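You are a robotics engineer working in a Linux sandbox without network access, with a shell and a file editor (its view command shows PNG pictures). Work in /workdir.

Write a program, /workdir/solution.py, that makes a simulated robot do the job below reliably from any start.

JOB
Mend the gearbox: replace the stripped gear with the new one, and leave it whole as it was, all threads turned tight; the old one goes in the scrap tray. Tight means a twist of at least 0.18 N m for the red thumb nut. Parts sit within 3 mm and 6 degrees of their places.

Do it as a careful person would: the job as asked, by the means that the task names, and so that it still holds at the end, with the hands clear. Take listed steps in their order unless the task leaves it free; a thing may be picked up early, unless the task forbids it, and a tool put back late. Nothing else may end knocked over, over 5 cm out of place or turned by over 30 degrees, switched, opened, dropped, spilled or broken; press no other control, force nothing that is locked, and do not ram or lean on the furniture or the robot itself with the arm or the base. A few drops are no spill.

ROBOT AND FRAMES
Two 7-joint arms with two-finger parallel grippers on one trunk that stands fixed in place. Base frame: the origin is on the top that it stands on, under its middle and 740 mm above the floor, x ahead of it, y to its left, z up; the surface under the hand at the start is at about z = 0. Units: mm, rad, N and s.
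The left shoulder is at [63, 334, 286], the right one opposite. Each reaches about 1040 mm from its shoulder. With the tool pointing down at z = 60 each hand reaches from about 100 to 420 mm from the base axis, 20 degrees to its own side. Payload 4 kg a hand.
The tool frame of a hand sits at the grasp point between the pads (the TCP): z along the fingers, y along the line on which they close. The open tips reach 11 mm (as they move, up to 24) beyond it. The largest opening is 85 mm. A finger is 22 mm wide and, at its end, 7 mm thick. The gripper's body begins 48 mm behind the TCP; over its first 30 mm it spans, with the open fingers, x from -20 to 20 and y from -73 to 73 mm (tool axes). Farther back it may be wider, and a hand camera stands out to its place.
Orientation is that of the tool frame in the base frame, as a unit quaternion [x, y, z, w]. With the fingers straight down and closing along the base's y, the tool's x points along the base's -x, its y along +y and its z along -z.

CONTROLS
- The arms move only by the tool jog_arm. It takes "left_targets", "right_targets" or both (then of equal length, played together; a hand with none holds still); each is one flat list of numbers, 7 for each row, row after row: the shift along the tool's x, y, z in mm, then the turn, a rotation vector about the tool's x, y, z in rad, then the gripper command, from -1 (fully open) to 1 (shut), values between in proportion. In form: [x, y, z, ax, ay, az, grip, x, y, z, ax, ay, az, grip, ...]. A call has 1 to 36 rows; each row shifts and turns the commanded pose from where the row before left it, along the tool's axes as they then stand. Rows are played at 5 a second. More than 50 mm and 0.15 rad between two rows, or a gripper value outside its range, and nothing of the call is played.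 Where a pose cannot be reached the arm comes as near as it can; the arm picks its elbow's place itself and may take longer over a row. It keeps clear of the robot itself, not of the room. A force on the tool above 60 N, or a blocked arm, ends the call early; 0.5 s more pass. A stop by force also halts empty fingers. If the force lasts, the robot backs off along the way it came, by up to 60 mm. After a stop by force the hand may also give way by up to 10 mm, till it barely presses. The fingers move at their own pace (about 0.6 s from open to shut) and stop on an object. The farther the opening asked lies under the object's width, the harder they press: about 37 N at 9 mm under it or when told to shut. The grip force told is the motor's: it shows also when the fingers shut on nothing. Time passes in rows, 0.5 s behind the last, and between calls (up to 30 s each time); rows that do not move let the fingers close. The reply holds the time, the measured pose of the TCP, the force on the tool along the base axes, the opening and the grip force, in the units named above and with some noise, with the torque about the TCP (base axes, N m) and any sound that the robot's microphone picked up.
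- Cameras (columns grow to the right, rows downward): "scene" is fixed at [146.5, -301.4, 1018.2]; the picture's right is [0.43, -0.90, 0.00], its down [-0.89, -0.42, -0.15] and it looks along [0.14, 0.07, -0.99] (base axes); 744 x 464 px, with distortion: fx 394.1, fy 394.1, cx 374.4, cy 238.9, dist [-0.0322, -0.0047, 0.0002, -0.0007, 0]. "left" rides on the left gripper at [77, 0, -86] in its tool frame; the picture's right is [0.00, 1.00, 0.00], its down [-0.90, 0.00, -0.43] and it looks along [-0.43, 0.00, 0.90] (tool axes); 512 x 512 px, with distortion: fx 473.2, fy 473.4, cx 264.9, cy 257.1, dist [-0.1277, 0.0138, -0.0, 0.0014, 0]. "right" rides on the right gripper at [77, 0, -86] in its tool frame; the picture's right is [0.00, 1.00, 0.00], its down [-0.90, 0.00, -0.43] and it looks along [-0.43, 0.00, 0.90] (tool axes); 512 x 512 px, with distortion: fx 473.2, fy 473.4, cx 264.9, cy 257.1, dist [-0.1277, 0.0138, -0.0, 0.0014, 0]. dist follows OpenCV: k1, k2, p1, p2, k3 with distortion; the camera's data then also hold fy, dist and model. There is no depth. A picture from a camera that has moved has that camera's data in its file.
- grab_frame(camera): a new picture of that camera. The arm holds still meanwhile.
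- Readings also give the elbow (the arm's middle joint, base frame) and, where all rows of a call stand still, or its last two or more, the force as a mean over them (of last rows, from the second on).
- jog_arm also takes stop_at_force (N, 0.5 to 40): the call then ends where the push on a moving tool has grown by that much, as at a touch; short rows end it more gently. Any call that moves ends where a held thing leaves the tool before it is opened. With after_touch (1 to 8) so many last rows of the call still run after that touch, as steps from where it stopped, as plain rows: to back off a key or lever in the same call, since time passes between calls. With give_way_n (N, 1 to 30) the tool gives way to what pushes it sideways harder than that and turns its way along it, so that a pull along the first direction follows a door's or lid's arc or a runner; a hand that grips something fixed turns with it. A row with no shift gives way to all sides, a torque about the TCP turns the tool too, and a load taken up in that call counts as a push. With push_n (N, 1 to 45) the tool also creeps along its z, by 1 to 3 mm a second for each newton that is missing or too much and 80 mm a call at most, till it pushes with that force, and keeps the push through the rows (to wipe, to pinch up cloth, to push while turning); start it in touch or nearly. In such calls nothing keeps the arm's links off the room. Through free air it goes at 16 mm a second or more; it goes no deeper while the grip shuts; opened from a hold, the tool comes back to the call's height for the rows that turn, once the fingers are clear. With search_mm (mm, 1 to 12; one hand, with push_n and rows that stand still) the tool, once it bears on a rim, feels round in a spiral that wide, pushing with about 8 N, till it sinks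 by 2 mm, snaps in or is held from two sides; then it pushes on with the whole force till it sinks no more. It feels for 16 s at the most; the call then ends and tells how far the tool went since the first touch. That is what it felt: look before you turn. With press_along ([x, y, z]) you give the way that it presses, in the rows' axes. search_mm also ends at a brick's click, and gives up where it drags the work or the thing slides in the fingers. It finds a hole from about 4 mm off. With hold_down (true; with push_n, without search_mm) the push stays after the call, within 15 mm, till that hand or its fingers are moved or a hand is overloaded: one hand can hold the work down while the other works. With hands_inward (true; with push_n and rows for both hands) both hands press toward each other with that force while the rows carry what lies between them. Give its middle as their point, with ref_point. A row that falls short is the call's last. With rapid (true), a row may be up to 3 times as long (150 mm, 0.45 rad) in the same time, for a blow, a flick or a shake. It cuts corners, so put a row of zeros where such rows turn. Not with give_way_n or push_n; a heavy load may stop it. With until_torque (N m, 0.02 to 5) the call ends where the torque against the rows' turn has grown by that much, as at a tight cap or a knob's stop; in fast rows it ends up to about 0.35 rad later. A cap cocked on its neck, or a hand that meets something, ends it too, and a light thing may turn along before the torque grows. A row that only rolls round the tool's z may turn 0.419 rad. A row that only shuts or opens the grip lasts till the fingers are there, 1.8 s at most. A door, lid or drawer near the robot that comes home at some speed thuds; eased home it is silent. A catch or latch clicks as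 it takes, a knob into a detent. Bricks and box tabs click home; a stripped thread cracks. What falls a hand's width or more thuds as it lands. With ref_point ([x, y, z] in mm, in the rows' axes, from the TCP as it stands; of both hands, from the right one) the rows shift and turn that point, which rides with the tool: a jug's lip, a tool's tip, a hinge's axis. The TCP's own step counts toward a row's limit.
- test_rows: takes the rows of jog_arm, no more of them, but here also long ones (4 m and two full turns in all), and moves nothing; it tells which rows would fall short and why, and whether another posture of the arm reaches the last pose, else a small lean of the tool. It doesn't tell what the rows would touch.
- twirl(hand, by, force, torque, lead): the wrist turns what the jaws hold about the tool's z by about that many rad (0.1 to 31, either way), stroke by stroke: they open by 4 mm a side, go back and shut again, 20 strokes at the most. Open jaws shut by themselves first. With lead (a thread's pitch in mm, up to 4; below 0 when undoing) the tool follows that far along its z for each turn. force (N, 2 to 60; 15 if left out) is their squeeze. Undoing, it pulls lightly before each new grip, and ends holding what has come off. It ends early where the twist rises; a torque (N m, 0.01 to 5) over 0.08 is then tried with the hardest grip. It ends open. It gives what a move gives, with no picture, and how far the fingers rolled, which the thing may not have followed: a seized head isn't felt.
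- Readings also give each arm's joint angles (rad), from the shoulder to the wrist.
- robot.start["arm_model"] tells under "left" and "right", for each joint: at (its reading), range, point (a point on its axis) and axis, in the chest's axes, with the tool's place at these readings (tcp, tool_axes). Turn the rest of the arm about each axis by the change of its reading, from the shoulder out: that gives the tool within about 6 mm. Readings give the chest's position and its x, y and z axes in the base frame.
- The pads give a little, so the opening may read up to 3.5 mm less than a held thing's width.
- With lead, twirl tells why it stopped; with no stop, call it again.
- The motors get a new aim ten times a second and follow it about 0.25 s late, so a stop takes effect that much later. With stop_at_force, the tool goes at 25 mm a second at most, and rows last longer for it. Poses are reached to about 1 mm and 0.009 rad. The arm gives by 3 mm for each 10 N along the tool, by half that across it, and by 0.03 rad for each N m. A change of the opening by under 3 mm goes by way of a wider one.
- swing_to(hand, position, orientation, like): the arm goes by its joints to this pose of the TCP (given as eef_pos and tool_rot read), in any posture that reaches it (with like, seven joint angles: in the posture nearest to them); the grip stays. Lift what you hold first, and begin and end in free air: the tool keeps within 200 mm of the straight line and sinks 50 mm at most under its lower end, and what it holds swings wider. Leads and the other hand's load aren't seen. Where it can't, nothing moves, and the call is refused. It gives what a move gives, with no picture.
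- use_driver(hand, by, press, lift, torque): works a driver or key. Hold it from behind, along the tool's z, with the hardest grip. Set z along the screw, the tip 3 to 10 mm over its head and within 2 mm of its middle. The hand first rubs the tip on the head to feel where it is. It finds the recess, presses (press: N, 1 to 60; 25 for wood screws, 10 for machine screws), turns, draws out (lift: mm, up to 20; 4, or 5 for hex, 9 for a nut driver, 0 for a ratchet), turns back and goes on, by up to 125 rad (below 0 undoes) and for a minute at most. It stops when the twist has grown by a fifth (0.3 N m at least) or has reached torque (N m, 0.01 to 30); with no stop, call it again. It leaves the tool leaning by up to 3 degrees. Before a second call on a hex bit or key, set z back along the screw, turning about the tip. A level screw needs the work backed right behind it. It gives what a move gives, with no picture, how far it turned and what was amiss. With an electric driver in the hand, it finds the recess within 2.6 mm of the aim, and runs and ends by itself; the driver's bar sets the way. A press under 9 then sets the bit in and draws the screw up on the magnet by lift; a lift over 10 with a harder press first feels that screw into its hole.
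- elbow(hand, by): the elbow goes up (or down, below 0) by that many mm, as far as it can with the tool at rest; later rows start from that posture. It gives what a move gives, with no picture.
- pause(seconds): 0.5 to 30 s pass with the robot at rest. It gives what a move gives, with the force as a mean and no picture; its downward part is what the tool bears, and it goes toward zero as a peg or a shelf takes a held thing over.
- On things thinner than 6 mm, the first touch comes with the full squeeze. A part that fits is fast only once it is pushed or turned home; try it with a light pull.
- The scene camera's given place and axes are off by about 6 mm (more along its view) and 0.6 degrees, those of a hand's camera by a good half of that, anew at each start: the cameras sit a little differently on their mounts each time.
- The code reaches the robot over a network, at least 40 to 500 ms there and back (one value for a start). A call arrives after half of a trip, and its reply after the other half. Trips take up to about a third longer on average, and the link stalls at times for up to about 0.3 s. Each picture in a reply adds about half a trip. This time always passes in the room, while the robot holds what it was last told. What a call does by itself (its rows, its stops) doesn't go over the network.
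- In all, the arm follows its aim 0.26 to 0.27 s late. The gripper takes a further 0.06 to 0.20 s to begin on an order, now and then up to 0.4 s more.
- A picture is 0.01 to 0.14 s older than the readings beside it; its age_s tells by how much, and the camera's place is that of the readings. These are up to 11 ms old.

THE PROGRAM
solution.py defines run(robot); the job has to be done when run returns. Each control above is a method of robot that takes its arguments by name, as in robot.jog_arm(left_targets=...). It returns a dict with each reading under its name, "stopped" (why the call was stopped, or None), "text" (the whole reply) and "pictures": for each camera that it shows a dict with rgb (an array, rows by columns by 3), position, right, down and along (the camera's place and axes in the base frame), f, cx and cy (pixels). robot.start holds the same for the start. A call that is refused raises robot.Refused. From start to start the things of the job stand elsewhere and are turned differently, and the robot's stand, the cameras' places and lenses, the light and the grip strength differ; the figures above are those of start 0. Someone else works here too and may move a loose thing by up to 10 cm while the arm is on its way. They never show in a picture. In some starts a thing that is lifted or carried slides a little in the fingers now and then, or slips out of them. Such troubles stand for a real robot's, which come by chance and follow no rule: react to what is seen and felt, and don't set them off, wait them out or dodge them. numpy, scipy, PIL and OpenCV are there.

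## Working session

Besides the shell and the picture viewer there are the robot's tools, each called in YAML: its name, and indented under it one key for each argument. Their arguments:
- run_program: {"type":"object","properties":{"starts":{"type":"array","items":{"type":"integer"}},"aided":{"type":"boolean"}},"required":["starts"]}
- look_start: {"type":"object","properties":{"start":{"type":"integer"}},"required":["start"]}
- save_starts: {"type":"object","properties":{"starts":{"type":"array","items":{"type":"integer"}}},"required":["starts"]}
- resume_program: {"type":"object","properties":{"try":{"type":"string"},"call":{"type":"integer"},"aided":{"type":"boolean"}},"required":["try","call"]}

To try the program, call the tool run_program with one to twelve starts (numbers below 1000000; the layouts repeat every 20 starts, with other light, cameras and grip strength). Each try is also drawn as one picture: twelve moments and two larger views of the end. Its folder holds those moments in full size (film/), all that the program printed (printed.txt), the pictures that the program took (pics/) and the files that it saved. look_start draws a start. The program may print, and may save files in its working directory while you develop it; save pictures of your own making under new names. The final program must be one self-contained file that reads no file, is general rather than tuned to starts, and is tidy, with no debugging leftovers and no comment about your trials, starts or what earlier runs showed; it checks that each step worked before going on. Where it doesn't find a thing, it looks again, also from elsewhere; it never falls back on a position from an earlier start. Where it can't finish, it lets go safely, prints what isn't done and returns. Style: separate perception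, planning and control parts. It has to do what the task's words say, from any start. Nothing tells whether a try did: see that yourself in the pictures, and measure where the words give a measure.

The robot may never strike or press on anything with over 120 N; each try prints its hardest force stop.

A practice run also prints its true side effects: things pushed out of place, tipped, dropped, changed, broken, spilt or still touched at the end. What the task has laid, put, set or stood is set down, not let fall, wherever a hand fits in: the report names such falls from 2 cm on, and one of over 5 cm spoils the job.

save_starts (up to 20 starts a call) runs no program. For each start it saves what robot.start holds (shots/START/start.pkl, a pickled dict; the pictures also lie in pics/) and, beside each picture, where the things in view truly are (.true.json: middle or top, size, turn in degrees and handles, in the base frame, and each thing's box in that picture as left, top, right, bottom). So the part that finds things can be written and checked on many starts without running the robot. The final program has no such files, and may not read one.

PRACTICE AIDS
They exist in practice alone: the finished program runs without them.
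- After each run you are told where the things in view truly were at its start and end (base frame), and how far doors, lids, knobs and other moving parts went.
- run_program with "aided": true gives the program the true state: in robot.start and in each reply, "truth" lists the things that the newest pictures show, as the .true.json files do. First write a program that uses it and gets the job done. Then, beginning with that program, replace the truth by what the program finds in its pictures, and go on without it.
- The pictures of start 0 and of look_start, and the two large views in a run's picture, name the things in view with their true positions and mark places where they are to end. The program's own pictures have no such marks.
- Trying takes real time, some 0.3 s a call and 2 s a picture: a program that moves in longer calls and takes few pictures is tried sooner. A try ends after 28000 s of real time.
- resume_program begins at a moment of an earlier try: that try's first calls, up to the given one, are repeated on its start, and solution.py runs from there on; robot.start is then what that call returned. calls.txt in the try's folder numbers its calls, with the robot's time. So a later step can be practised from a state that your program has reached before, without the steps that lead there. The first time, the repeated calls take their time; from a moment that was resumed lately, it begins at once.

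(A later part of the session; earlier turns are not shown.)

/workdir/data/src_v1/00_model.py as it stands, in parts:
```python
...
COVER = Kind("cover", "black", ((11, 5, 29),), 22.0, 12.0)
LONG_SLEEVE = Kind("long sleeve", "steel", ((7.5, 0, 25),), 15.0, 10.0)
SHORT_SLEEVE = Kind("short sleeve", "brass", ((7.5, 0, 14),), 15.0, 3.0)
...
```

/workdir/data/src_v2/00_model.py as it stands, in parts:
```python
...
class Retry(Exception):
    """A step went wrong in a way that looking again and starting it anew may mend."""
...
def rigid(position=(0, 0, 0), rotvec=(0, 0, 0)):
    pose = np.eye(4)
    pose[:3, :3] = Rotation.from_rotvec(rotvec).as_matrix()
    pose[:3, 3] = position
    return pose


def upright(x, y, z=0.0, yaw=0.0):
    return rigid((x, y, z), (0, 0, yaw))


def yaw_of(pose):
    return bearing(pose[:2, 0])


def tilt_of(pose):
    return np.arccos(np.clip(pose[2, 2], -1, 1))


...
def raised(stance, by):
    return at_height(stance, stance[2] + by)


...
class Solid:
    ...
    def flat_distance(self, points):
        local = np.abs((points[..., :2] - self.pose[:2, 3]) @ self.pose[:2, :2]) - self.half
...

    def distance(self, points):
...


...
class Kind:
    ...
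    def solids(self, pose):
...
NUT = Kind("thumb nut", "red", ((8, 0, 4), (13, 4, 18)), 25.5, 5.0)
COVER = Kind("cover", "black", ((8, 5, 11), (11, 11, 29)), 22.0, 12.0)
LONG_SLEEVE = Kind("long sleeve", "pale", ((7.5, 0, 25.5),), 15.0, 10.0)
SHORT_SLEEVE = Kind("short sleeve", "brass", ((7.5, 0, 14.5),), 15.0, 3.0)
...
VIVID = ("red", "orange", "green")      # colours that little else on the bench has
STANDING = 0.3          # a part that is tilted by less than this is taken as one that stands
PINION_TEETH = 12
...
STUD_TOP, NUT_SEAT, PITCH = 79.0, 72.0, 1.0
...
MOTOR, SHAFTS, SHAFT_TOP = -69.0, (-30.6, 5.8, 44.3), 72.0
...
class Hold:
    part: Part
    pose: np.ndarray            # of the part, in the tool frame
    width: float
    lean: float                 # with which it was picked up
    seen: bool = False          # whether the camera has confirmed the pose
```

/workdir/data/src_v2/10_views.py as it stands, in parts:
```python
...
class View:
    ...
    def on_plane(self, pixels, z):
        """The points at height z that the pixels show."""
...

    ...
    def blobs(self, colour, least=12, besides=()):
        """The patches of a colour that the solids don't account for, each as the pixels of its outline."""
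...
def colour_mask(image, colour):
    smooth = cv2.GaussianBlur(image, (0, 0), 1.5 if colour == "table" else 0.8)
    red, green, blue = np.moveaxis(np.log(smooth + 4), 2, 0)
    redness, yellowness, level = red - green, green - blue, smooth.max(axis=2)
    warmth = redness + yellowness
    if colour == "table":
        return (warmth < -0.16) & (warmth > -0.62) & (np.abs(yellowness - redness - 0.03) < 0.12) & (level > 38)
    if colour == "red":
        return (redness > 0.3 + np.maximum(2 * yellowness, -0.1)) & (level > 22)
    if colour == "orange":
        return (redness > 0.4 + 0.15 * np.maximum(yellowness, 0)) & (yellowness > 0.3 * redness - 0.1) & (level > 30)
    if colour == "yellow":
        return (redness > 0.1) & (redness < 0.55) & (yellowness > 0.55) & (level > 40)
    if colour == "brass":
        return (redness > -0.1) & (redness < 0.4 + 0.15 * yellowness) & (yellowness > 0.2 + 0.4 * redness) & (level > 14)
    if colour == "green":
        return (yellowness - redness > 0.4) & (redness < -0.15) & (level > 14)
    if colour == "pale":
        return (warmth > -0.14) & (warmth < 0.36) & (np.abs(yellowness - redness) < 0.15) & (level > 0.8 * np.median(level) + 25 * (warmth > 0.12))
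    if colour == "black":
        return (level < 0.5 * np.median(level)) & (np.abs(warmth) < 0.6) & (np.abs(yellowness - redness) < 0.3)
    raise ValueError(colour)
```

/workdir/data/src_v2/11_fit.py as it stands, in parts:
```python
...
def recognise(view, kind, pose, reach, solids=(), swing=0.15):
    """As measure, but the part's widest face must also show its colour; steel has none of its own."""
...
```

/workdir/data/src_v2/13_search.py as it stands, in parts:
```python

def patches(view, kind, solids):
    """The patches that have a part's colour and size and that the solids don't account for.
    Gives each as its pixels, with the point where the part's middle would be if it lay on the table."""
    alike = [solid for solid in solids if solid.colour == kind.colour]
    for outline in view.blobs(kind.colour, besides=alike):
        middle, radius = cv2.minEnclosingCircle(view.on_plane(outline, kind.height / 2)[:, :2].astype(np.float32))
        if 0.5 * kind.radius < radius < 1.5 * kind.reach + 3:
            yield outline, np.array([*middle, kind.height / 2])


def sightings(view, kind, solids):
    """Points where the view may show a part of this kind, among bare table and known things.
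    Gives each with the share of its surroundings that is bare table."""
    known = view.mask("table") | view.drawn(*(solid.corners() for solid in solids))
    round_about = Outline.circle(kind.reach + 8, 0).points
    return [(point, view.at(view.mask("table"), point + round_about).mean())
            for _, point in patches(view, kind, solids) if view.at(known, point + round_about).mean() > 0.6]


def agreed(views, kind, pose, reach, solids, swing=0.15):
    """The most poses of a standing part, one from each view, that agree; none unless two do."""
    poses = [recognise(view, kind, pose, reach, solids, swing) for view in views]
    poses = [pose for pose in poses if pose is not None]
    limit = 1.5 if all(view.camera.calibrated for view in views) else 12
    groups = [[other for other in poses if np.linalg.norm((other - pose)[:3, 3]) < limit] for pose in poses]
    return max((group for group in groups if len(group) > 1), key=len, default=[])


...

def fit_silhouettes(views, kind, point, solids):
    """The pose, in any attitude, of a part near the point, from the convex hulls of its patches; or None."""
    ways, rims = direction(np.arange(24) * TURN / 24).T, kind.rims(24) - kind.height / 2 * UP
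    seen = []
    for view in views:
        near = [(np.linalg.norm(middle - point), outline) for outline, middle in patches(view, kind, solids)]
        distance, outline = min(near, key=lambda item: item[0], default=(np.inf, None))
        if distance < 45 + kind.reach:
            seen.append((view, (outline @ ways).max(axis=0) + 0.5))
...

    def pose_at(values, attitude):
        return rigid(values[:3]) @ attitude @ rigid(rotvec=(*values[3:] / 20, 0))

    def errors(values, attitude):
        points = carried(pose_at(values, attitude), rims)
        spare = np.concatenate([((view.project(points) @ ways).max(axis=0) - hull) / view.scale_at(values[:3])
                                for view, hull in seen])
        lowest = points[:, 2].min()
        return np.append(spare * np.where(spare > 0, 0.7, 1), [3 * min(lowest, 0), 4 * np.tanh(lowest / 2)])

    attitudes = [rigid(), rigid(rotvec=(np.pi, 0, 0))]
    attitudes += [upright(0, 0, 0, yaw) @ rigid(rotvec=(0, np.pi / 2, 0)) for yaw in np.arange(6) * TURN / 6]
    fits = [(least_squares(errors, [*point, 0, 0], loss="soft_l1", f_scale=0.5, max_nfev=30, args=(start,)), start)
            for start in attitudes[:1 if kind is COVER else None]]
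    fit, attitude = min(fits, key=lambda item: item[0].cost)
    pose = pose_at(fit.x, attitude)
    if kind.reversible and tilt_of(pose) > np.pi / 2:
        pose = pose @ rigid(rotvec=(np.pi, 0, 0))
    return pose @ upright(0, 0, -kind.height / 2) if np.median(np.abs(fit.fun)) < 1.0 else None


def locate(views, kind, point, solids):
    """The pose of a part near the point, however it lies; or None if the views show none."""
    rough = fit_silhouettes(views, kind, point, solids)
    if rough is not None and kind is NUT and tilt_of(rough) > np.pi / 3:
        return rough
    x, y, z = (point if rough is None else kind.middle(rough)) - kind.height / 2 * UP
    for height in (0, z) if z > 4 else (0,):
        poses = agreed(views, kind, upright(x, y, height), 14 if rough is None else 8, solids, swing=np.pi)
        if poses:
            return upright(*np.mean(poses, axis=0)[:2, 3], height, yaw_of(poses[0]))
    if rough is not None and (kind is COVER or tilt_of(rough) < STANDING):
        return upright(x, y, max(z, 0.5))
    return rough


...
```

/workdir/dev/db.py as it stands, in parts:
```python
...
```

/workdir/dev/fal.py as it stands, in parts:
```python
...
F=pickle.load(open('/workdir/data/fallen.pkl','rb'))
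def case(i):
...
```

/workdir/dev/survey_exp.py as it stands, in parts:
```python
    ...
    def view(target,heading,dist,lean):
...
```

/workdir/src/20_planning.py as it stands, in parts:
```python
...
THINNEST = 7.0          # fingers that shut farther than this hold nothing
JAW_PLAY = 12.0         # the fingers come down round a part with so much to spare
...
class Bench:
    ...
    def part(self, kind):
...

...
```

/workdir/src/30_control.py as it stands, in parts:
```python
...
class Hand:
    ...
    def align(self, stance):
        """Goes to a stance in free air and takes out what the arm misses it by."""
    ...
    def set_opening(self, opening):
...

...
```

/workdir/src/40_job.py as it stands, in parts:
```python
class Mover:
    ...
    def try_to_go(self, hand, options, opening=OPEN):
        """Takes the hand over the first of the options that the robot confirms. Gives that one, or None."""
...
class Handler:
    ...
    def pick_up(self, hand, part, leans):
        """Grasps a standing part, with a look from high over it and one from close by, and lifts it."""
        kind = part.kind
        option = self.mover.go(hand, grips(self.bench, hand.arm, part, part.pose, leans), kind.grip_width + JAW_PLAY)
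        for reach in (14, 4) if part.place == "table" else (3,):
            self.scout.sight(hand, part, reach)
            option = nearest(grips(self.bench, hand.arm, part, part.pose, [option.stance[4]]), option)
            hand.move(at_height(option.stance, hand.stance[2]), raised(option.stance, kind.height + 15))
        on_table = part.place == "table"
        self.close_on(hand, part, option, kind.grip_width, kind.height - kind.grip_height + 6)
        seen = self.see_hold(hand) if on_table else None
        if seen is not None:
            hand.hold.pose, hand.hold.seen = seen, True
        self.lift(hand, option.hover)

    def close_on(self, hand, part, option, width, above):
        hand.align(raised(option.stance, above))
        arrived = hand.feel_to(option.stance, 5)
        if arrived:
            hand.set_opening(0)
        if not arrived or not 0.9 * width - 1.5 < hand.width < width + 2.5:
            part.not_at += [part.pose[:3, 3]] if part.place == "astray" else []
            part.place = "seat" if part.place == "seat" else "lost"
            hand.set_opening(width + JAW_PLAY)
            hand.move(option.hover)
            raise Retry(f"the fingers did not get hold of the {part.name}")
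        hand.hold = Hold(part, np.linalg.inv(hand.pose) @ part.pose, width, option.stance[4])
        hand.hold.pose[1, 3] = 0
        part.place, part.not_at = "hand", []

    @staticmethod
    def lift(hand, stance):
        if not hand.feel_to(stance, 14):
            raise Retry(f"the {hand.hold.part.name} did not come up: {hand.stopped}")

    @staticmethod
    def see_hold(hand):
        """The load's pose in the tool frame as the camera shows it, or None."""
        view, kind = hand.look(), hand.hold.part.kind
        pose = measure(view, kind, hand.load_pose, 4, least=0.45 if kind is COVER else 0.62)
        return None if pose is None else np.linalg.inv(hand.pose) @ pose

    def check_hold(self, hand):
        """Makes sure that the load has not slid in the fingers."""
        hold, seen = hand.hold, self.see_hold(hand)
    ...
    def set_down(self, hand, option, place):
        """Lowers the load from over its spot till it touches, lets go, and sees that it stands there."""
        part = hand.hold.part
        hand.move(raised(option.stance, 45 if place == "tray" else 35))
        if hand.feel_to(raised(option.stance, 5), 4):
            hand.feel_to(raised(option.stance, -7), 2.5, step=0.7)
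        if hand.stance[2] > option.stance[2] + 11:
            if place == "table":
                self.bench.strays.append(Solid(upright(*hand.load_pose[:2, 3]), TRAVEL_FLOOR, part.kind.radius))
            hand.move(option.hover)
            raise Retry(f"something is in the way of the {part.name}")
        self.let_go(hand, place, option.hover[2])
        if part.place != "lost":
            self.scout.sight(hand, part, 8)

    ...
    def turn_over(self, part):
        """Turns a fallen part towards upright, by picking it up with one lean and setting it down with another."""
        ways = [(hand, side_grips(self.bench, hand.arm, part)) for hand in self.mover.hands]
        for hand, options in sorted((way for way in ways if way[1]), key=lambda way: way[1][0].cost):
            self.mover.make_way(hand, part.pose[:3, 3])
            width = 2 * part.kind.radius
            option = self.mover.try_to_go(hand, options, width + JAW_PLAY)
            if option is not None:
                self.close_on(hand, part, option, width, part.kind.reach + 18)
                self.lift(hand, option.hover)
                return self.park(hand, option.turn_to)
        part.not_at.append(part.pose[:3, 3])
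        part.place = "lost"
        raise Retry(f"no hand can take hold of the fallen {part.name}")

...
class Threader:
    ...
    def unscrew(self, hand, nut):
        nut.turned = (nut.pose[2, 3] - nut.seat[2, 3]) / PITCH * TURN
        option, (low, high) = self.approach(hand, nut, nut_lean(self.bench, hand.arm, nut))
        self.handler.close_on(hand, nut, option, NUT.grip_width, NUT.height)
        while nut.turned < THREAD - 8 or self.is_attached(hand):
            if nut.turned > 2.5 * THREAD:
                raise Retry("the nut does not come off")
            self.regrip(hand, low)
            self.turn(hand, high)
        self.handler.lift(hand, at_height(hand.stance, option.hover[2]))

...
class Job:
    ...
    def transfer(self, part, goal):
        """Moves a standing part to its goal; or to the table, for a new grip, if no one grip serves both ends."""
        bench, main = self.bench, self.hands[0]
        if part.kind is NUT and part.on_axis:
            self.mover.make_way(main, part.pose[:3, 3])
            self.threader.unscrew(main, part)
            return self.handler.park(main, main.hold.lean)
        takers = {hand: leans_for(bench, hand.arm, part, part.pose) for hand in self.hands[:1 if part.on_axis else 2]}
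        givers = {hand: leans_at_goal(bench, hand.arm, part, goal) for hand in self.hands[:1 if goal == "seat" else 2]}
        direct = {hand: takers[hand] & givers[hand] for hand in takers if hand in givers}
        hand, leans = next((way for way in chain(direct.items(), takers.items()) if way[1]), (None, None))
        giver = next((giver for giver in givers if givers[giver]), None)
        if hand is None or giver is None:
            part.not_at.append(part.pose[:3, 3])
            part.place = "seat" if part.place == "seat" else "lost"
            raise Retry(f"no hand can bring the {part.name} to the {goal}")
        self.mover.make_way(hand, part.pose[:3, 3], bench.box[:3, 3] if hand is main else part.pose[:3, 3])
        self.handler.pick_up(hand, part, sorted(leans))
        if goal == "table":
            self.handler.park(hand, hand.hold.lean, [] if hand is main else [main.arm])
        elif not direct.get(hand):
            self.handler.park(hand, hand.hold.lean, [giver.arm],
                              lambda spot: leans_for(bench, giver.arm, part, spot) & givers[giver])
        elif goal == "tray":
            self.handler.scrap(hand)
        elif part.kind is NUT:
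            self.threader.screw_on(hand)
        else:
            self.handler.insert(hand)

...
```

```bash
cd /workdir; for f in dev/fal.py dev/a2.py dev/lg.py dev/q4.py dev/S.py dev/keep.sh; do echo "=== $f"; cat $f; done; ls runs | tail -30; free -m
```

```text
=== dev/fal.py
from db import *
import pickle
F=pickle.load(open('/workdir/data/fallen.pkl','rb'))
def case(i):
    c=F[i]; cams={}; V=[]
    for p in c['pics']:
        if p['cam'] not in cams:
            cam=cams[p['cam']]=Camera(p['on_tool'] if 'on_tool' in p else np.linalg.inv(p['tool'])@camera_pose(p['pic'])); cam.mount=p['mount']; cam.calibrated=True
        q=dict(p['pic']); q['rgb']=rgb(p); V.append(View(q,cams[p['cam']],p['tool'],p['width']))
    p=c['pics'][0]; B=Bench.__new__(Bench); B.pillars=[]; B.strays=[]; B.map=None; B.box=p['box']; B.tray=p['tray']
    seats=[(NUT,(*s,NUT_SEAT)) for s in STUDS]+list(SEATS.items())
    B.parts=[Part(K[n],B.box@upright(*s),pose,place) for (n,place,pose),(k,s) in zip(p['parts'],seats)]
    part=[q for q in B.parts if q.name==c['kind'] and q.place=='lost'][0]
    return c,V,B,part
def crop(v,pt,mm=36,size=220,img=None):
    px=v.project(np.array(pt,float)); r=mm*v.scale_at(pt); M=np.array([[size/2/r,0,size/2-px[0]*size/2/r],[0,size/2/r,size/2-px[1]*size/2/r]])
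    return cv2.warpAffine(np.clip(v.image*1.3,0,255).astype(np.uint8) if img is None else img,M,(size,size),flags=cv2.INTER_LINEAR)
if __name__=='__main__':
    import sys
    ims=[]
    for i in map(int,sys.argv[1:]):
        c,V,B,part=case(i); row=[crop(v,c['truth']['centre'],max(26,part.kind.reach+8)) for v in V]; ims+=row+[row[0]*0]*(5-len(row))
        ims+=[crop(V[0],c['truth']['centre'],max(26,part.kind.reach+8),img=np.dstack([V[0].mask(k)*np.uint8(255) for k in (part.kind.colour,'black','table')]))]
    sheet(ims,6,1,'/tmp/f.png')
=== dev/a2.py
from fal import *
import sys,time
bad=0; t0=time.time()
for i in (map(int,sys.argv[1:]) if len(sys.argv)>1 else range(len(F))):
    c,V,B,part=case(i); t=c['truth']; k=part.kind; true=np.array(t['centre'])
    if np.linalg.norm(true[:2]-part.seat[:2,3])<4: continue
    pt=np.array([*(true[:2]+np.random.default_rng(i).normal(0,3,2)),k.height/2])
    if k is COVER: pt[:2]+=KNOB*direction(np.radians(t['yaw']))
    p=locate(V,k,pt,B.solids(part)); tt=t['tilt']
    if k.reversible: tt=min(tt,180-tt)
    if p is None: err='None'; ok=False
    else:
        mid=k.middle(p) if k is not COVER else carried(p,(-KNOB,0,14.5)); d=mid-true; tilt=np.degrees(tilt_of(p))
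        if k is COVER: d[:2]=min((d[:2],carried(p,(KNOB,0,0))[:2]-true[:2]),key=np.linalg.norm)
        ok=np.linalg.norm(d)<2.5 and abs(tilt-tt)<10; err='d %s tilt %.0f'%(d.round(1),tilt)
    bad+=not ok
    if not ok or len(sys.argv)>1: print(i,c['run'],k.name,t['centre'],'t',t['tilt'],len(V),'->',err,'' if ok else 'BAD')
print('bad',bad,'cpu %.0f'%(time.time()-t0))
=== dev/lg.py
"""digest of the logs of a run: only what is out of the ordinary"""
import sys,glob,re,os
for d in sorted(glob.glob(f'/workdir/runs/{sys.argv[1]}_start*'),key=lambda d:int(d.split('start')[1])):
    if len(sys.argv)>2 and d.split('start')[1] not in sys.argv[2:]: continue
    if not os.path.exists(d+'/log.txt'): print(d,'no log'); continue
    print('==',os.path.basename(d)); L=open(d+'/log.txt').read().split('\n'); last=''
    for l in L:
        odd=any(k in l for k in ('RAISED','UNSEEN','press','find ','find_on','locate','turn_over','put_aside','find_tray','False','sound','left the tool','short by','Error','main ','File','INJECT'))
        m=re.search(r'(seen|hold) .* d \[ *(\S+) +(\S+) *\]',l)
        if m and max(abs(float(m.group(2))),abs(float(m.group(3))))>(2.5 if m.group(1)=='seen' else 1.1): odd=True
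        if 'reply' in l and 'touch' not in l and 'torque grew' not in l: odd=True
        if 'twists' in l:
            v=[float(x.split('(')[0]) for x in l.split('twists')[1].split('turned')[0].split()]
            if not v or max(v)<0.29: odd=True
        if 'test_rows' in l: odd=False
        if 'locate new gear' in l and float(l.split()[0])<450 and 'None' not in l: odd=False
        if 'RAISED' in l:
            e=l.split('RAISED')[1]
            if e==last: continue
            last=e
        else: last=''
        if odd: print(re.sub(r' +',' ',l)[:200])
=== dev/q4.py
from fake import *
def lying(kind,xy,tilt,yaw):
    P=upright(0,0,0,yaw)@rigid(rotvec=(0,tilt,0)); P[:3,3]=[*(xy-kind.middle(P)[:2]),-carried(P,kind.rims(24))[:,2].min()]; return P
F,J,d=make(int(sys.argv[1])); J.survey(); B=J.bench; rng=np.random.default_rng(1)
spots=[s for s in free_spots(B,[J.hands[0].arm],B.part(NUT))[:500]]
for kind,tilt in ((NUT,np.pi),(NUT,np.pi/2),(SHORT_SLEEVE,np.pi/2),(LONG_SLEEVE,np.pi/2),(NEW_GEAR,np.pi),(NEW_GEAR,2.44),(ORANGE_GEAR,2.1)):
    out=[]; part=B.part(kind); keep=part.pose,part.place
    for i in range(10):
        part.pose,part.place=lying(kind,spots[rng.integers(len(spots))][:2],tilt,rng.uniform(0,TURN)),'astray'
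        best=min(((o[0].cost,h,o[0]) for h in J.hands if (o:=side_grips(B,h.arm,part))),default=None,key=lambda x:x[0])
        if best is None: out.append('none'); continue
        c,h,o=best; hold=Hold(part,np.linalg.inv(tool_frame(o.stance))@part.pose,2*kind.radius,o.stance[4]); part.place='hand'
        p=next(parkings(B,[h.arm],hold,o.turn_to),None)
        if p is None: out.append('nopark'); continue
        E=tool_frame(p.stance)@hold.pose; t=np.degrees(tilt_of(E)); t=min(t,180-t) if kind.reversible else t
        out.append('%.2f>%.2f t%.0f d%.0f'%(o.stance[4],o.turn_to,t,carried(E,kind.rims(24))[:,2].min()))
    part.pose,part.place=keep; print(kind.name,int(np.degrees(tilt)),' | '.join(out),flush=True)
=== dev/S.py
import glob
for _f in sorted(glob.glob('/workdir/src/*.py')): exec(compile(open(_f).read(),_f,'exec'))
np.set_printoptions(precision=2,suppress=True,linewidth=200)
=== dev/keep.sh
#!/bin/bash
# keep pictures of the runs with the given prefix
for d in /workdir/runs/$1_*; do n=$(basename $d); mkdir -p /workdir/data/$n; cp -n $d/pics/* /workdir/data/$n/ 2>/dev/null; done
024_start2
024_start7
024_start8
025_start13
025_start16
026_start20
026_start21
026_start23
026_start24
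026_start25
026_start26
026_start28
026_start29
026_start30
026_start31
026_start33
026_start36
027_start40
027_start41
027_start42
027_start44
027_start45
027_start46
027_start47
027_start49
027_start52
027_start54
027_start57
027_start59
028_start0
               total        used        free      shared  buff/cache   available
Mem:            3987         391        3432          13         427        3596
Swap:              0           0           0
```

```bash
cd /workdir; python3 - <<'EOF'
import re
p='src/40_job.py'; s=open(p).read()
def rep(a,b):
    global s
    assert s.count(a)==1,(s.count(a),a)
    s=s.replace(a,b)
rep("""        self.close_on(hand, part, option, kind.grip_width, kind.height - kind.grip_height + 6)
""","""        self.close_on(hand, part, option, kind.height - kind.grip_height + 6)
""")
rep('''    def close_on(self, hand, part, option, width, above):
        hand.align(raised(option.stance, above))
''','''    @staticmethod
    def close_on(hand, part, option, above):
        """Comes down round the part and shuts the fingers. A fallen part may turn between them as they do."""
        width = option.width or part.kind.grip_width
        least = THINNEST if option.width else 0.9 * width - 1.5
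        hand.align(raised(option.stance, above))
''')
rep("if not arrived or not 0.9 * width - 1.5 < hand.width < width + 2.5:","if not arrived or not least < hand.width < width + 2.5:")
rep("hand.hold = Hold(part, np.linalg.inv(hand.pose) @ part.pose, width, option.stance[4])","hand.hold = Hold(part, np.linalg.inv(hand.pose) @ part.pose, width, option.stance[4])")
rep('''            width = 2 * part.kind.radius
            option = self.mover.try_to_go(hand, options, width + JAW_PLAY)
            if option is not None:
                self.close_on(hand, part, option, width, part.kind.reach + 18)
''','''            option = self.mover.try_to_go(hand, options, max(option.width for option in options) + JAW_PLAY)
            if option is not None:
                hand.set_opening(option.width + JAW_PLAY)
                self.close_on(hand, part, option, part.kind.reach + 18)
''')
rep("self.handler.close_on(hand, nut, option, NUT.grip_width, NUT.height)","self.handler.close_on(hand, nut, option, NUT.height)")
rep('''        if hand is None or giver is None:
            part.not_at''','''        if hand is None and not part.on_axis and part.kind is not COVER:
            return self.handler.turn_over(part)
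        if hand is None or giver is None:
            part.not_at''')
rep('''        if seen is not None:
            change = np.linalg.inv(hold.pose) @ seen
            turned = abs(yaw_of(change)) if hold.part.kind is COVER else 0
            if hold.seen and hold.part.setbacks < 3 and (np.linalg.norm(change[:3, 3]) > 1.2 or turned > 0.035):
                raise Retry(f"the {hold.part.name} slid in the fingers")
            hold.pose = seen
''','''        slid = seen is None
        if seen is not None:
            change, hold.pose = np.linalg.inv(hold.pose) @ seen, seen
            slid = np.linalg.norm(change[:3, 3]) > 1.2 or (hold.part.kind is COVER and abs(yaw_of(change)) > 0.035)
        if slid and hold.seen and hold.part.setbacks < (1 if seen is None else 3):
            raise Retry(f"the {hold.part.name} slid in the fingers")
''')
rep('''        if hand.stance[2] > option.stance[2] + 11:
            if place == "table":''','''        if hand.stance[2] > option.stance[2] + 11 and not hand.hold.balked:
            hand.hold.balked = True
            if place == "table":''')
open(p,'w').write(s)
p='src/00_model.py'; s=open(p).read()
rep('''    seen: bool = False          # whether the camera has confirmed the pose
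''','''    seen: bool = False          # whether the camera has confirmed the pose
    balked: bool = False        # whether it has once touched down too high
''')
open(p,'w').write(s)
EOF
grep -n "hold.pose = seen" -n data/src_v2/40_job.py; grep -c UNSEEN data/r026/*.txt; grep -h "hold .*UNSEEN" data/r02[567]/*.txt | cut -c1-170 | head -40
```

```text
264:            hold.pose = seen
data/r026/026_start20.txt:0
data/r026/026_start21.txt:0
data/r026/026_start23.txt:0
data/r026/026_start24.txt:1
data/r026/026_start25.txt:0
data/r026/026_start26.txt:1
data/r026/026_start28.txt:3
data/r026/026_start29.txt:0
data/r026/026_start30.txt:1
data/r026/026_start31.txt:0
data/r026/026_start33.txt:2
data/r026/026_start36.txt:0
1419.9 #768       hold cover w 22.1 UNSEEN pose[391.5  55.2  -0. ] y14.3 t0.2 TRUE [403.0, 58.0, 15.0] y14.0 t0
1357.2 #727       hold cover w 22.0 UNSEEN pose[249.6 174.6  -0.2] y50.4 t0.1 TRUE [257.0, 184.0, 15.0] y50.0 t0
1534.2 #986       hold cover w 21.6 UNSEEN pose[ 214.3 -289.6  103.4] y-89.7 t0.2 TRUE [214.0, -302.0, 115.0] y-89.0 t0
1621.5 #1041       hold cover w 22.0 UNSEEN pose[ 217.3 -289.4  100.2] y-89.7 t0.3 TRUE [217.0, -301.0, 115.0] y-90.0 t0
3402.0 #1910       hold cover w 21.7 UNSEEN pose[ 214.7 -239.4  101.8] y-90.1 t0.6 TRUE [216.0, -252.0, 112.0] y-87.0 t1
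3652.9 #2072       hold cover w 21.5 UNSEEN pose[ 214.6 -239.7  100.8] y-90.3 t0.1 TRUE [215.0, -252.0, 110.0] y-93.0 t1
```

```bash
cd /workdir; sed -i 's/hold.part.setbacks < (1 if seen is None else 3):/hold.part.setbacks < 3:/' src/40_job.py; cd dev; python3 a2.py 11 17 31 32 34 35 47 49 58 60 84 99 107; python3 - <<'EOF'
from fal import *
from collections import Counter
print(Counter((c['kind'], 10*round(c['truth']['tilt']/10)) for c in F))
print([i for i,c in enumerate(F) if c['kind']=='long sleeve'])
EOF
```

```text
11 025_start16 thumb nut [249.0, 304.0, 9.0] t 0 5 -> d [ 1.  -0.5  9.9] tilt 173 BAD
17 026_start25 orange gear [379.0, 23.0, 26.0] t 0 5 -> d [-1.2 -1.2 -5. ] tilt 0 BAD
31 027_start40 cover [297.0, -14.0, 18.0] t 4 5 -> d [ 0.4  1.2 -3.5] tilt 0 BAD
32 027_start40 long sleeve [299.0, -76.0, 7.0] t 90 5 -> d [0.7 0.4 5. ] tilt 60 BAD
34 027_start41 long sleeve [265.0, -31.0, 7.0] t 90 5 -> None BAD
35 027_start41 long sleeve [390.0, -304.0, 7.0] t 90 5 -> d [-0.3 -0.2  5.9] tilt 55 BAD
47 027_start44 cover [333.0, -223.0, 26.0] t 16 5 -> d [-9.8 11.8 -0.7] tilt 0 BAD
49 027_start44 stripped gear [284.0, -180.0, 16.0] t 14 5 -> d [-2.6 -0.9 -0.2] tilt 0 BAD
58 027_start45 green gear [497.0, 178.0, 10.0] t 180 5 -> d [-0.1  0.2 10.8] tilt 0 BAD
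60 027_start45 stripped gear [344.0, -174.0, 29.0] t 50 5 -> d [-1.8  0.3 -2.3] tilt 53 BAD
84 027_start52 long sleeve [364.0, 244.0, 7.0] t 90 5 -> d [-0.8  0.1  7.7] tilt 34 BAD
99 027_start57 orange gear [351.0, 40.0, 16.0] t 123 3 -> d [0.5 1.  2.5] tilt 124 BAD
107 027_start59 long sleeve [327.0, 15.0, 7.0] t 90 5 -> d [-0.6  0.2  6.8] tilt 47 BAD
bad 13 cpu 32
Counter({('thumb nut', 0): 14, ('cover', 0): 13, ('orange gear', 0): 12, ('thumb nut', 180): 11, ('short sleeve', 90): 8, ('thumb nut', 90): 7, ('long sleeve', 0): 7, ('green gear', 0): 6, ('long sleeve', 90): 6, ('short sleeve', 0): 4, ('new gear', 0): 3, ('stripped gear', 0): 3, ('orange gear', 120): 2, ('long sleeve', 180): 2, ('cover', 20): 1, ('stripped gear', 10): 1, ('thumb nut', 50): 1, ('green gear', 180): 1, ('stripped gear', 50): 1, ('green gear', 150): 1, ('green gear', 90): 1, ('stripped gear', 40): 1, ('orange gear', 60): 1, ('short sleeve', 180): 1})
[1, 4, 22, 32, 33, 34, 35, 36, 64, 67, 80, 84, 90, 101, 107]
```

```bash
cd /workdir/dev; python3 fal.py 32 34 35 84 107 4; python3 -c "
from fal import *
for i in (1,4,22,32,33,34,35,36,64,67,80,84,90,101,107): print(i,F[i]['run'],F[i]['truth']['centre'],F[i]['truth']['tilt'],len(F[i]['pics']))"
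```

```text
1 024_start0 [479.0, -97.0, 13.0] 0 4
4 024_start15 [320.0, -213.0, 13.0] 0 5
22 026_start30 [199.0, -65.0, 13.0] 0 5
32 027_start40 [299.0, -76.0, 7.0] 90 5
33 027_start41 [215.0, -102.0, 7.0] 90 5
34 027_start41 [265.0, -31.0, 7.0] 90 5
35 027_start41 [390.0, -304.0, 7.0] 90 5
36 027_start41 [394.0, -306.0, 13.0] 180 5
64 027_start45 [359.0, -190.0, 13.0] 0 5
67 027_start46 [310.0, -173.0, 31.0] 0 5
80 027_start49 [337.0, -155.0, 13.0] 0 5
84 027_start52 [364.0, 244.0, 7.0] 90 5
90 027_start54 [267.0, -138.0, 13.0] 0 5
101 027_start57 [246.0, 285.0, 13.0] 180 3
107 027_start59 [327.0, 15.0, 7.0] 90 5
```

View /tmp/f.png

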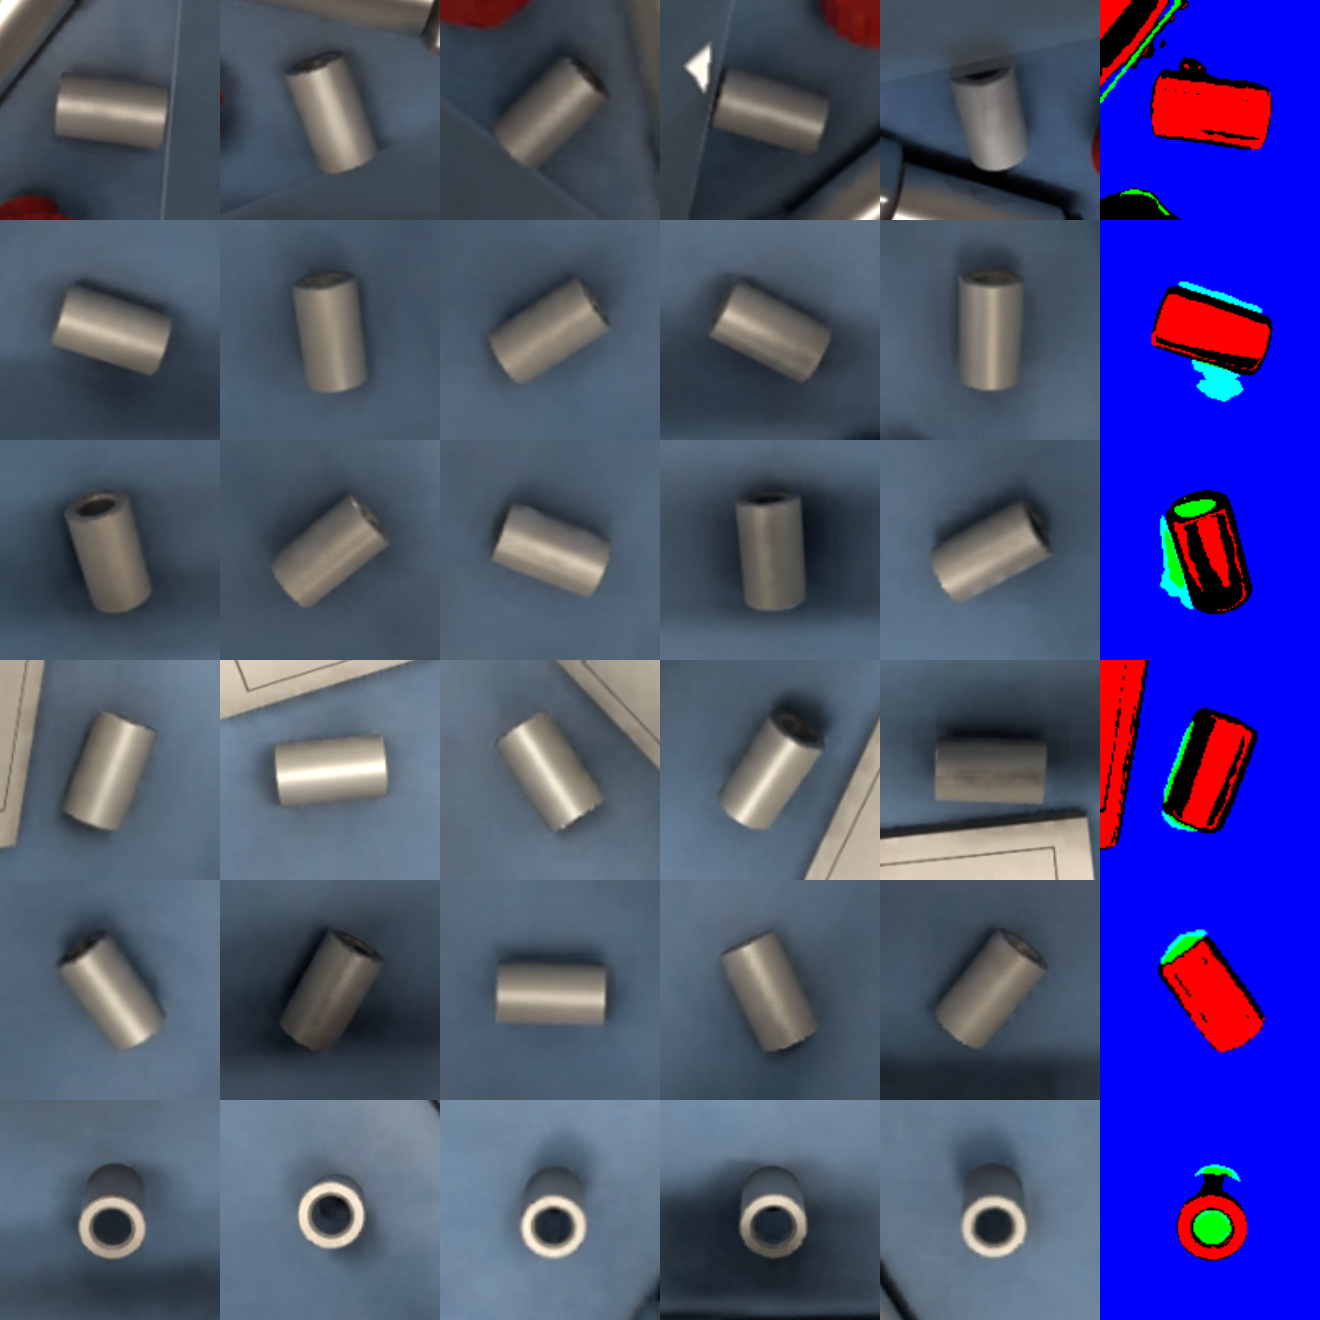

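```bash
cd /workdir; python3 - <<'EOF'
def edit(p,*pairs):
    s=open(p).read()
    for a,b in pairs:
        assert s.count(a)==1,(s.count(a),a)
        s=s.replace(a,b)
    open(p,'w').write(s)
edit('src/00_model.py',('Kind("long sleeve", "pale"','Kind("long sleeve", "steel"'),
 ('STANDING = 0.3 ','GREYS = ("pale", "steel", "black")\nSTANDING = 0.3 '))
edit('src/10_views.py',('''    if colour == "pale":
        return (warmth > -0.14) & (warmth < 0.36) & (np.abs(yellowness - redness) < 0.15) & (level > 0.8 * np.median(level) + 25 * (warmth > 0.12))
''','''    grey = (warmth > -0.14) & (np.abs(yellowness - redness) < 0.15)
    if colour == "pale":
        return grey & (warmth < 0.36) & (level > 0.8 * np.median(level) + 25 * (warmth > 0.12))
    if colour == "steel":
        return grey & (warmth < 0.45) & (level > 0.25 * np.median(level))
'''))
edit('src/13_search.py',('''    alike = [solid for solid in solids if solid.colour == kind.colour]
''','''    colours = GREYS if kind.colour in ("pale", "steel") else (kind.colour,)
    alike = [solid for solid in solids if solid.colour in colours]
'''),
('''    def pose_at(values, attitude):
        return rigid(values[:3]) @ attitude @ rigid(rotvec=(*values[3:] / 20, 0))
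''','''    supports = [solid for solid in solids if solid.flat_distance(point) < kind.reach + 15]

    def pose_at(values, attitude):
        return rigid(values[:3]) @ attitude @ rigid(rotvec=(*values[3:5] / 20, 0))
'''),
('''                                for view, hull in seen])
        lowest = points[:, 2].min()
        return np.append(spare * np.where(spare > 0, 0.7, 1), [3 * min(lowest, 0), 4 * np.tanh(lowest / 2)])
''','''                                for view, hull in seen]) + values[5]
        lowest = points[:, 2].min()
        afloat = max(0, min([lowest] + [solid.distance(points).min() for solid in supports]))
        return np.append(spare * np.where(spare > 0, 0.7, 1), [4 * values[5], 8 * min(lowest, 0), 25 * np.tanh(afloat / 4)])
'''),
('[*point, 0, 0], loss','[*point, 0, 0, 0], loss'))
EOF
cd dev; time python3 a2.py
```

```text
2 024_start13 thumb nut [215.0, 56.0, 81.0] t 0 5 -> None BAD
11 025_start16 thumb nut [249.0, 304.0, 9.0] t 0 5 -> d [ 1.3 -1.   6.3] tilt 0 BAD
17 026_start25 orange gear [379.0, 23.0, 26.0] t 0 5 -> d [-1.2 -1.2 -5. ] tilt 0 BAD
31 027_start40 cover [297.0, -14.0, 18.0] t 4 5 -> d [ 0.4  1.2 -3.5] tilt 0 BAD
47 027_start44 cover [333.0, -223.0, 26.0] t 16 5 -> d [-10.1  11.9   0.2] tilt 0 BAD
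49 027_start44 stripped gear [284.0, -180.0, 16.0] t 14 5 -> d [-1.8 -1.   1.3] tilt 0 BAD
67 027_start46 long sleeve [310.0, -173.0, 31.0] t 0 5 -> None BAD
81 027_start49 orange gear [242.0, -17.0, 53.0] t 61 1 -> None BAD
99 027_start57 orange gear [351.0, 40.0, 16.0] t 123 3 -> d [0.5 1.  2.5] tilt 125 BAD
bad 9 cpu 191
real	3m12.076s
user	3m11.200s
sys	0m0.970s
```

```bash
cd /workdir/dev; python3 fal.py 11 67 81 49 47
```

```text
(no output)
```

View /tmp/f.png

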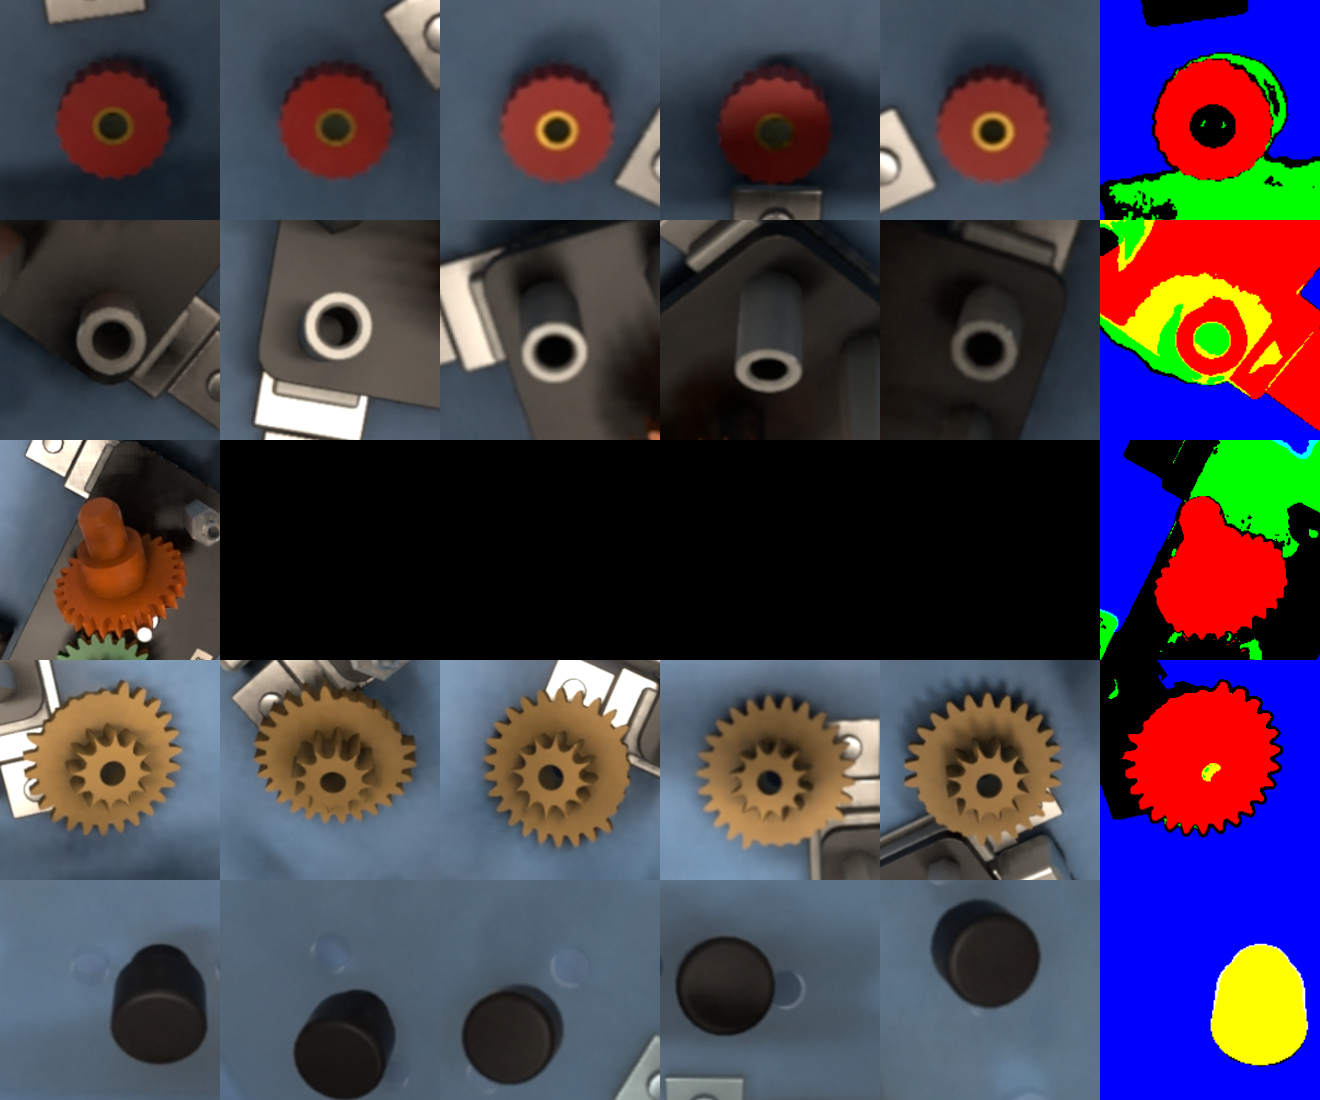

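```bash
cd /workdir; cat > dev/ed.py <<'EOF'
def edit(p,*pairs):
    p='/workdir/'+p; s=open(p).read()
    for a,b in pairs:
        assert s.count(a)==1,(s.count(a),a)
        s=s.replace(a,b)
    open(p,'w').write(s)
EOF
cd dev; python3 - <<'EOF'
from ed import edit
edit('src/00_model.py',('Kind("long sleeve", "steel"','Kind("long sleeve", "pale"'),('GREYS = ("pale", "steel", "black")\n',''))
s=open('/workdir/src/13_search.py').read()
a=s.index('def patches'); b=s.index('def sightings')
edit('src/13_search.py',(s[a:b],'''def patches(view, kind, solids):
    """The patches that have a part's colour and size and that the solids don't account for. Gives each as its
    pixels, with the point where the part's middle would be if it lay on the table. Against the table all of a
    steel part shows, against the housing only where it shines."""
    alike, found = [solid for solid in solids if solid.colour == kind.colour], []
    for colour in ["steel"] * (kind is LONG_SLEEVE) + [kind.colour]:
        for outline in view.blobs(colour, besides=alike):
            middle, radius = cv2.minEnclosingCircle(view.on_plane(outline, kind.height / 2)[:, :2].astype(np.float32))
            point = np.array([*middle, kind.height / 2])
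            if 0.5 * kind.radius < radius < 1.5 * kind.reach + 3:
                found += [(outline, point)] * all(np.linalg.norm(point - other) > 10 for _, other in found)
    return found


'''))
a=s.index('def agreed'); b=s.index('def fit_silh')
edit('src/13_search.py',(s[a:b],'''def agreed(views, kind, guesses, reach, solids, swing=0.15):
    """The pose of a standing part, within reach of one of the guesses, on which the views agree best; or None."""
    limit, groups = 1.5 if all(view.camera.calibrated for view in views) else 12, []
    for guess in guesses:
        poses = [recognise(view, kind, guess, reach, solids, swing) for view in views]
        poses = [pose for pose in poses if pose is not None]
        groups += [[other for other in poses if np.linalg.norm((other - pose)[:3, 3]) < limit] for pose in poses]
    best = min(groups, key=lambda group: 0.25 * np.std(group, axis=0)[:2, 3].sum() / limit - len(group), default=[])
    return upright(*np.mean(best, axis=0)[:3, 3], yaw_of(best[0])) if len(best) > 1 else None


def find_on_axis(views, part, solids):
    """The pose of a part that stands, at any height, on its own shaft or studs; or None."""
    heights = np.arange(part.seat[2, 3], STUD_TOP + 4 if part.kind in (NUT, COVER) else SHAFT_TOP + 2, 1.5)
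    return agreed(views, part.kind, [upright(*part.seat[:2, 3], z, yaw_of(part.seat)) for z in heights], 2, solids)


'''))
edit('src/13_search.py',('''    for height in (0, z) if z > 4 else (0,):
        poses = agreed(views, kind, upright(x, y, height), 14 if rough is None else 8, solids, swing=np.pi)
        if poses:
            return upright(*np.mean(poses, axis=0)[:2, 3], height, yaw_of(poses[0]))
    if rough is not None and (kind is COVER or tilt_of(rough) < STANDING):
''','''    tops = [solid.pose[2, 3] + solid.top for solid in solids if solid.flat_distance(np.array([x, y])) < 0]
    guesses = [upright(x, y, height) for height in [0] + [height for height in (z, *tops[:2]) if height > 3]]
    pose = agreed(views, kind, guesses, 14 if rough is None else 8, solids, swing=np.pi)
    if pose is None and rough is not None and (kind is COVER or tilt_of(rough) < STANDING):
'''),('''        return upright(x, y, max(z, 0.5))
    return rough
''','''        return upright(x, y, max(z, 0.5))
    return rough if pose is None else pose
'''))
EOF
python3 a2.py 11 17 67 32 34 35 84 107 31 47 49; python3 - <<'EOF'
from fal import *
c,V,B,part=case(11); t=np.array(c['truth']['centre'])
for v in V:
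    print(v.camera is V[0].camera,[ (None if (p:=recognise(v,NUT,upright(*t[:2],z),8,B.solids(part))) is None else p[:2,3].round(1)) for z in (0,3,6)])
EOF
```

```text
11 025_start16 thumb nut [249.0, 304.0, 9.0] t 0 5 -> d [ 1.3 -1.   6.3] tilt 0 BAD
17 026_start25 orange gear [379.0, 23.0, 26.0] t 0 5 -> d [-0.2 -0.3  0. ] tilt 0 
67 027_start46 long sleeve [310.0, -173.0, 31.0] t 0 5 -> d [-0.   0.   1.8] tilt 0 
32 027_start40 long sleeve [299.0, -76.0, 7.0] t 90 5 -> d [0.  0.4 1.3] tilt 86 
34 027_start41 long sleeve [265.0, -31.0, 7.0] t 90 5 -> d [0.  0.3 0.8] tilt 88 
35 027_start41 long sleeve [390.0, -304.0, 7.0] t 90 5 -> d [ 0.1 -0.1  1. ] tilt 88 
84 027_start52 long sleeve [364.0, 244.0, 7.0] t 90 5 -> d [-0.1 -0.1  0.6] tilt 89 
107 027_start59 long sleeve [327.0, 15.0, 7.0] t 90 5 -> d [-0.3 -0.1  1.5] tilt 85 
31 027_start40 cover [297.0, -14.0, 18.0] t 4 5 -> d [ 0.6  0.7 -0.2] tilt 0 
47 027_start44 cover [333.0, -223.0, 26.0] t 16 5 -> d [-10.1  11.9   0.2] tilt 0 BAD
49 027_start44 stripped gear [284.0, -180.0, 16.0] t 14 5 -> d [-1.8 -1.   1.3] tilt 0 BAD
bad 3 cpu 22
True [array([248.1, 304. ]), array([248.7, 303.1]), array([249.4, 302.1])]
True [array([248.3, 302.5]), array([249.4, 302.7]), array([250.6, 302.8])]
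True [array([250.1, 301.9]), array([250.4, 303. ]), array([250.8, 304. ])]
True [array([251.2, 303.4]), array([250.4, 304.2]), array([249.6, 305.1])]
True [array([250.6, 305.2]), array([249.6, 304.9]), array([248.5, 304.5])]
```

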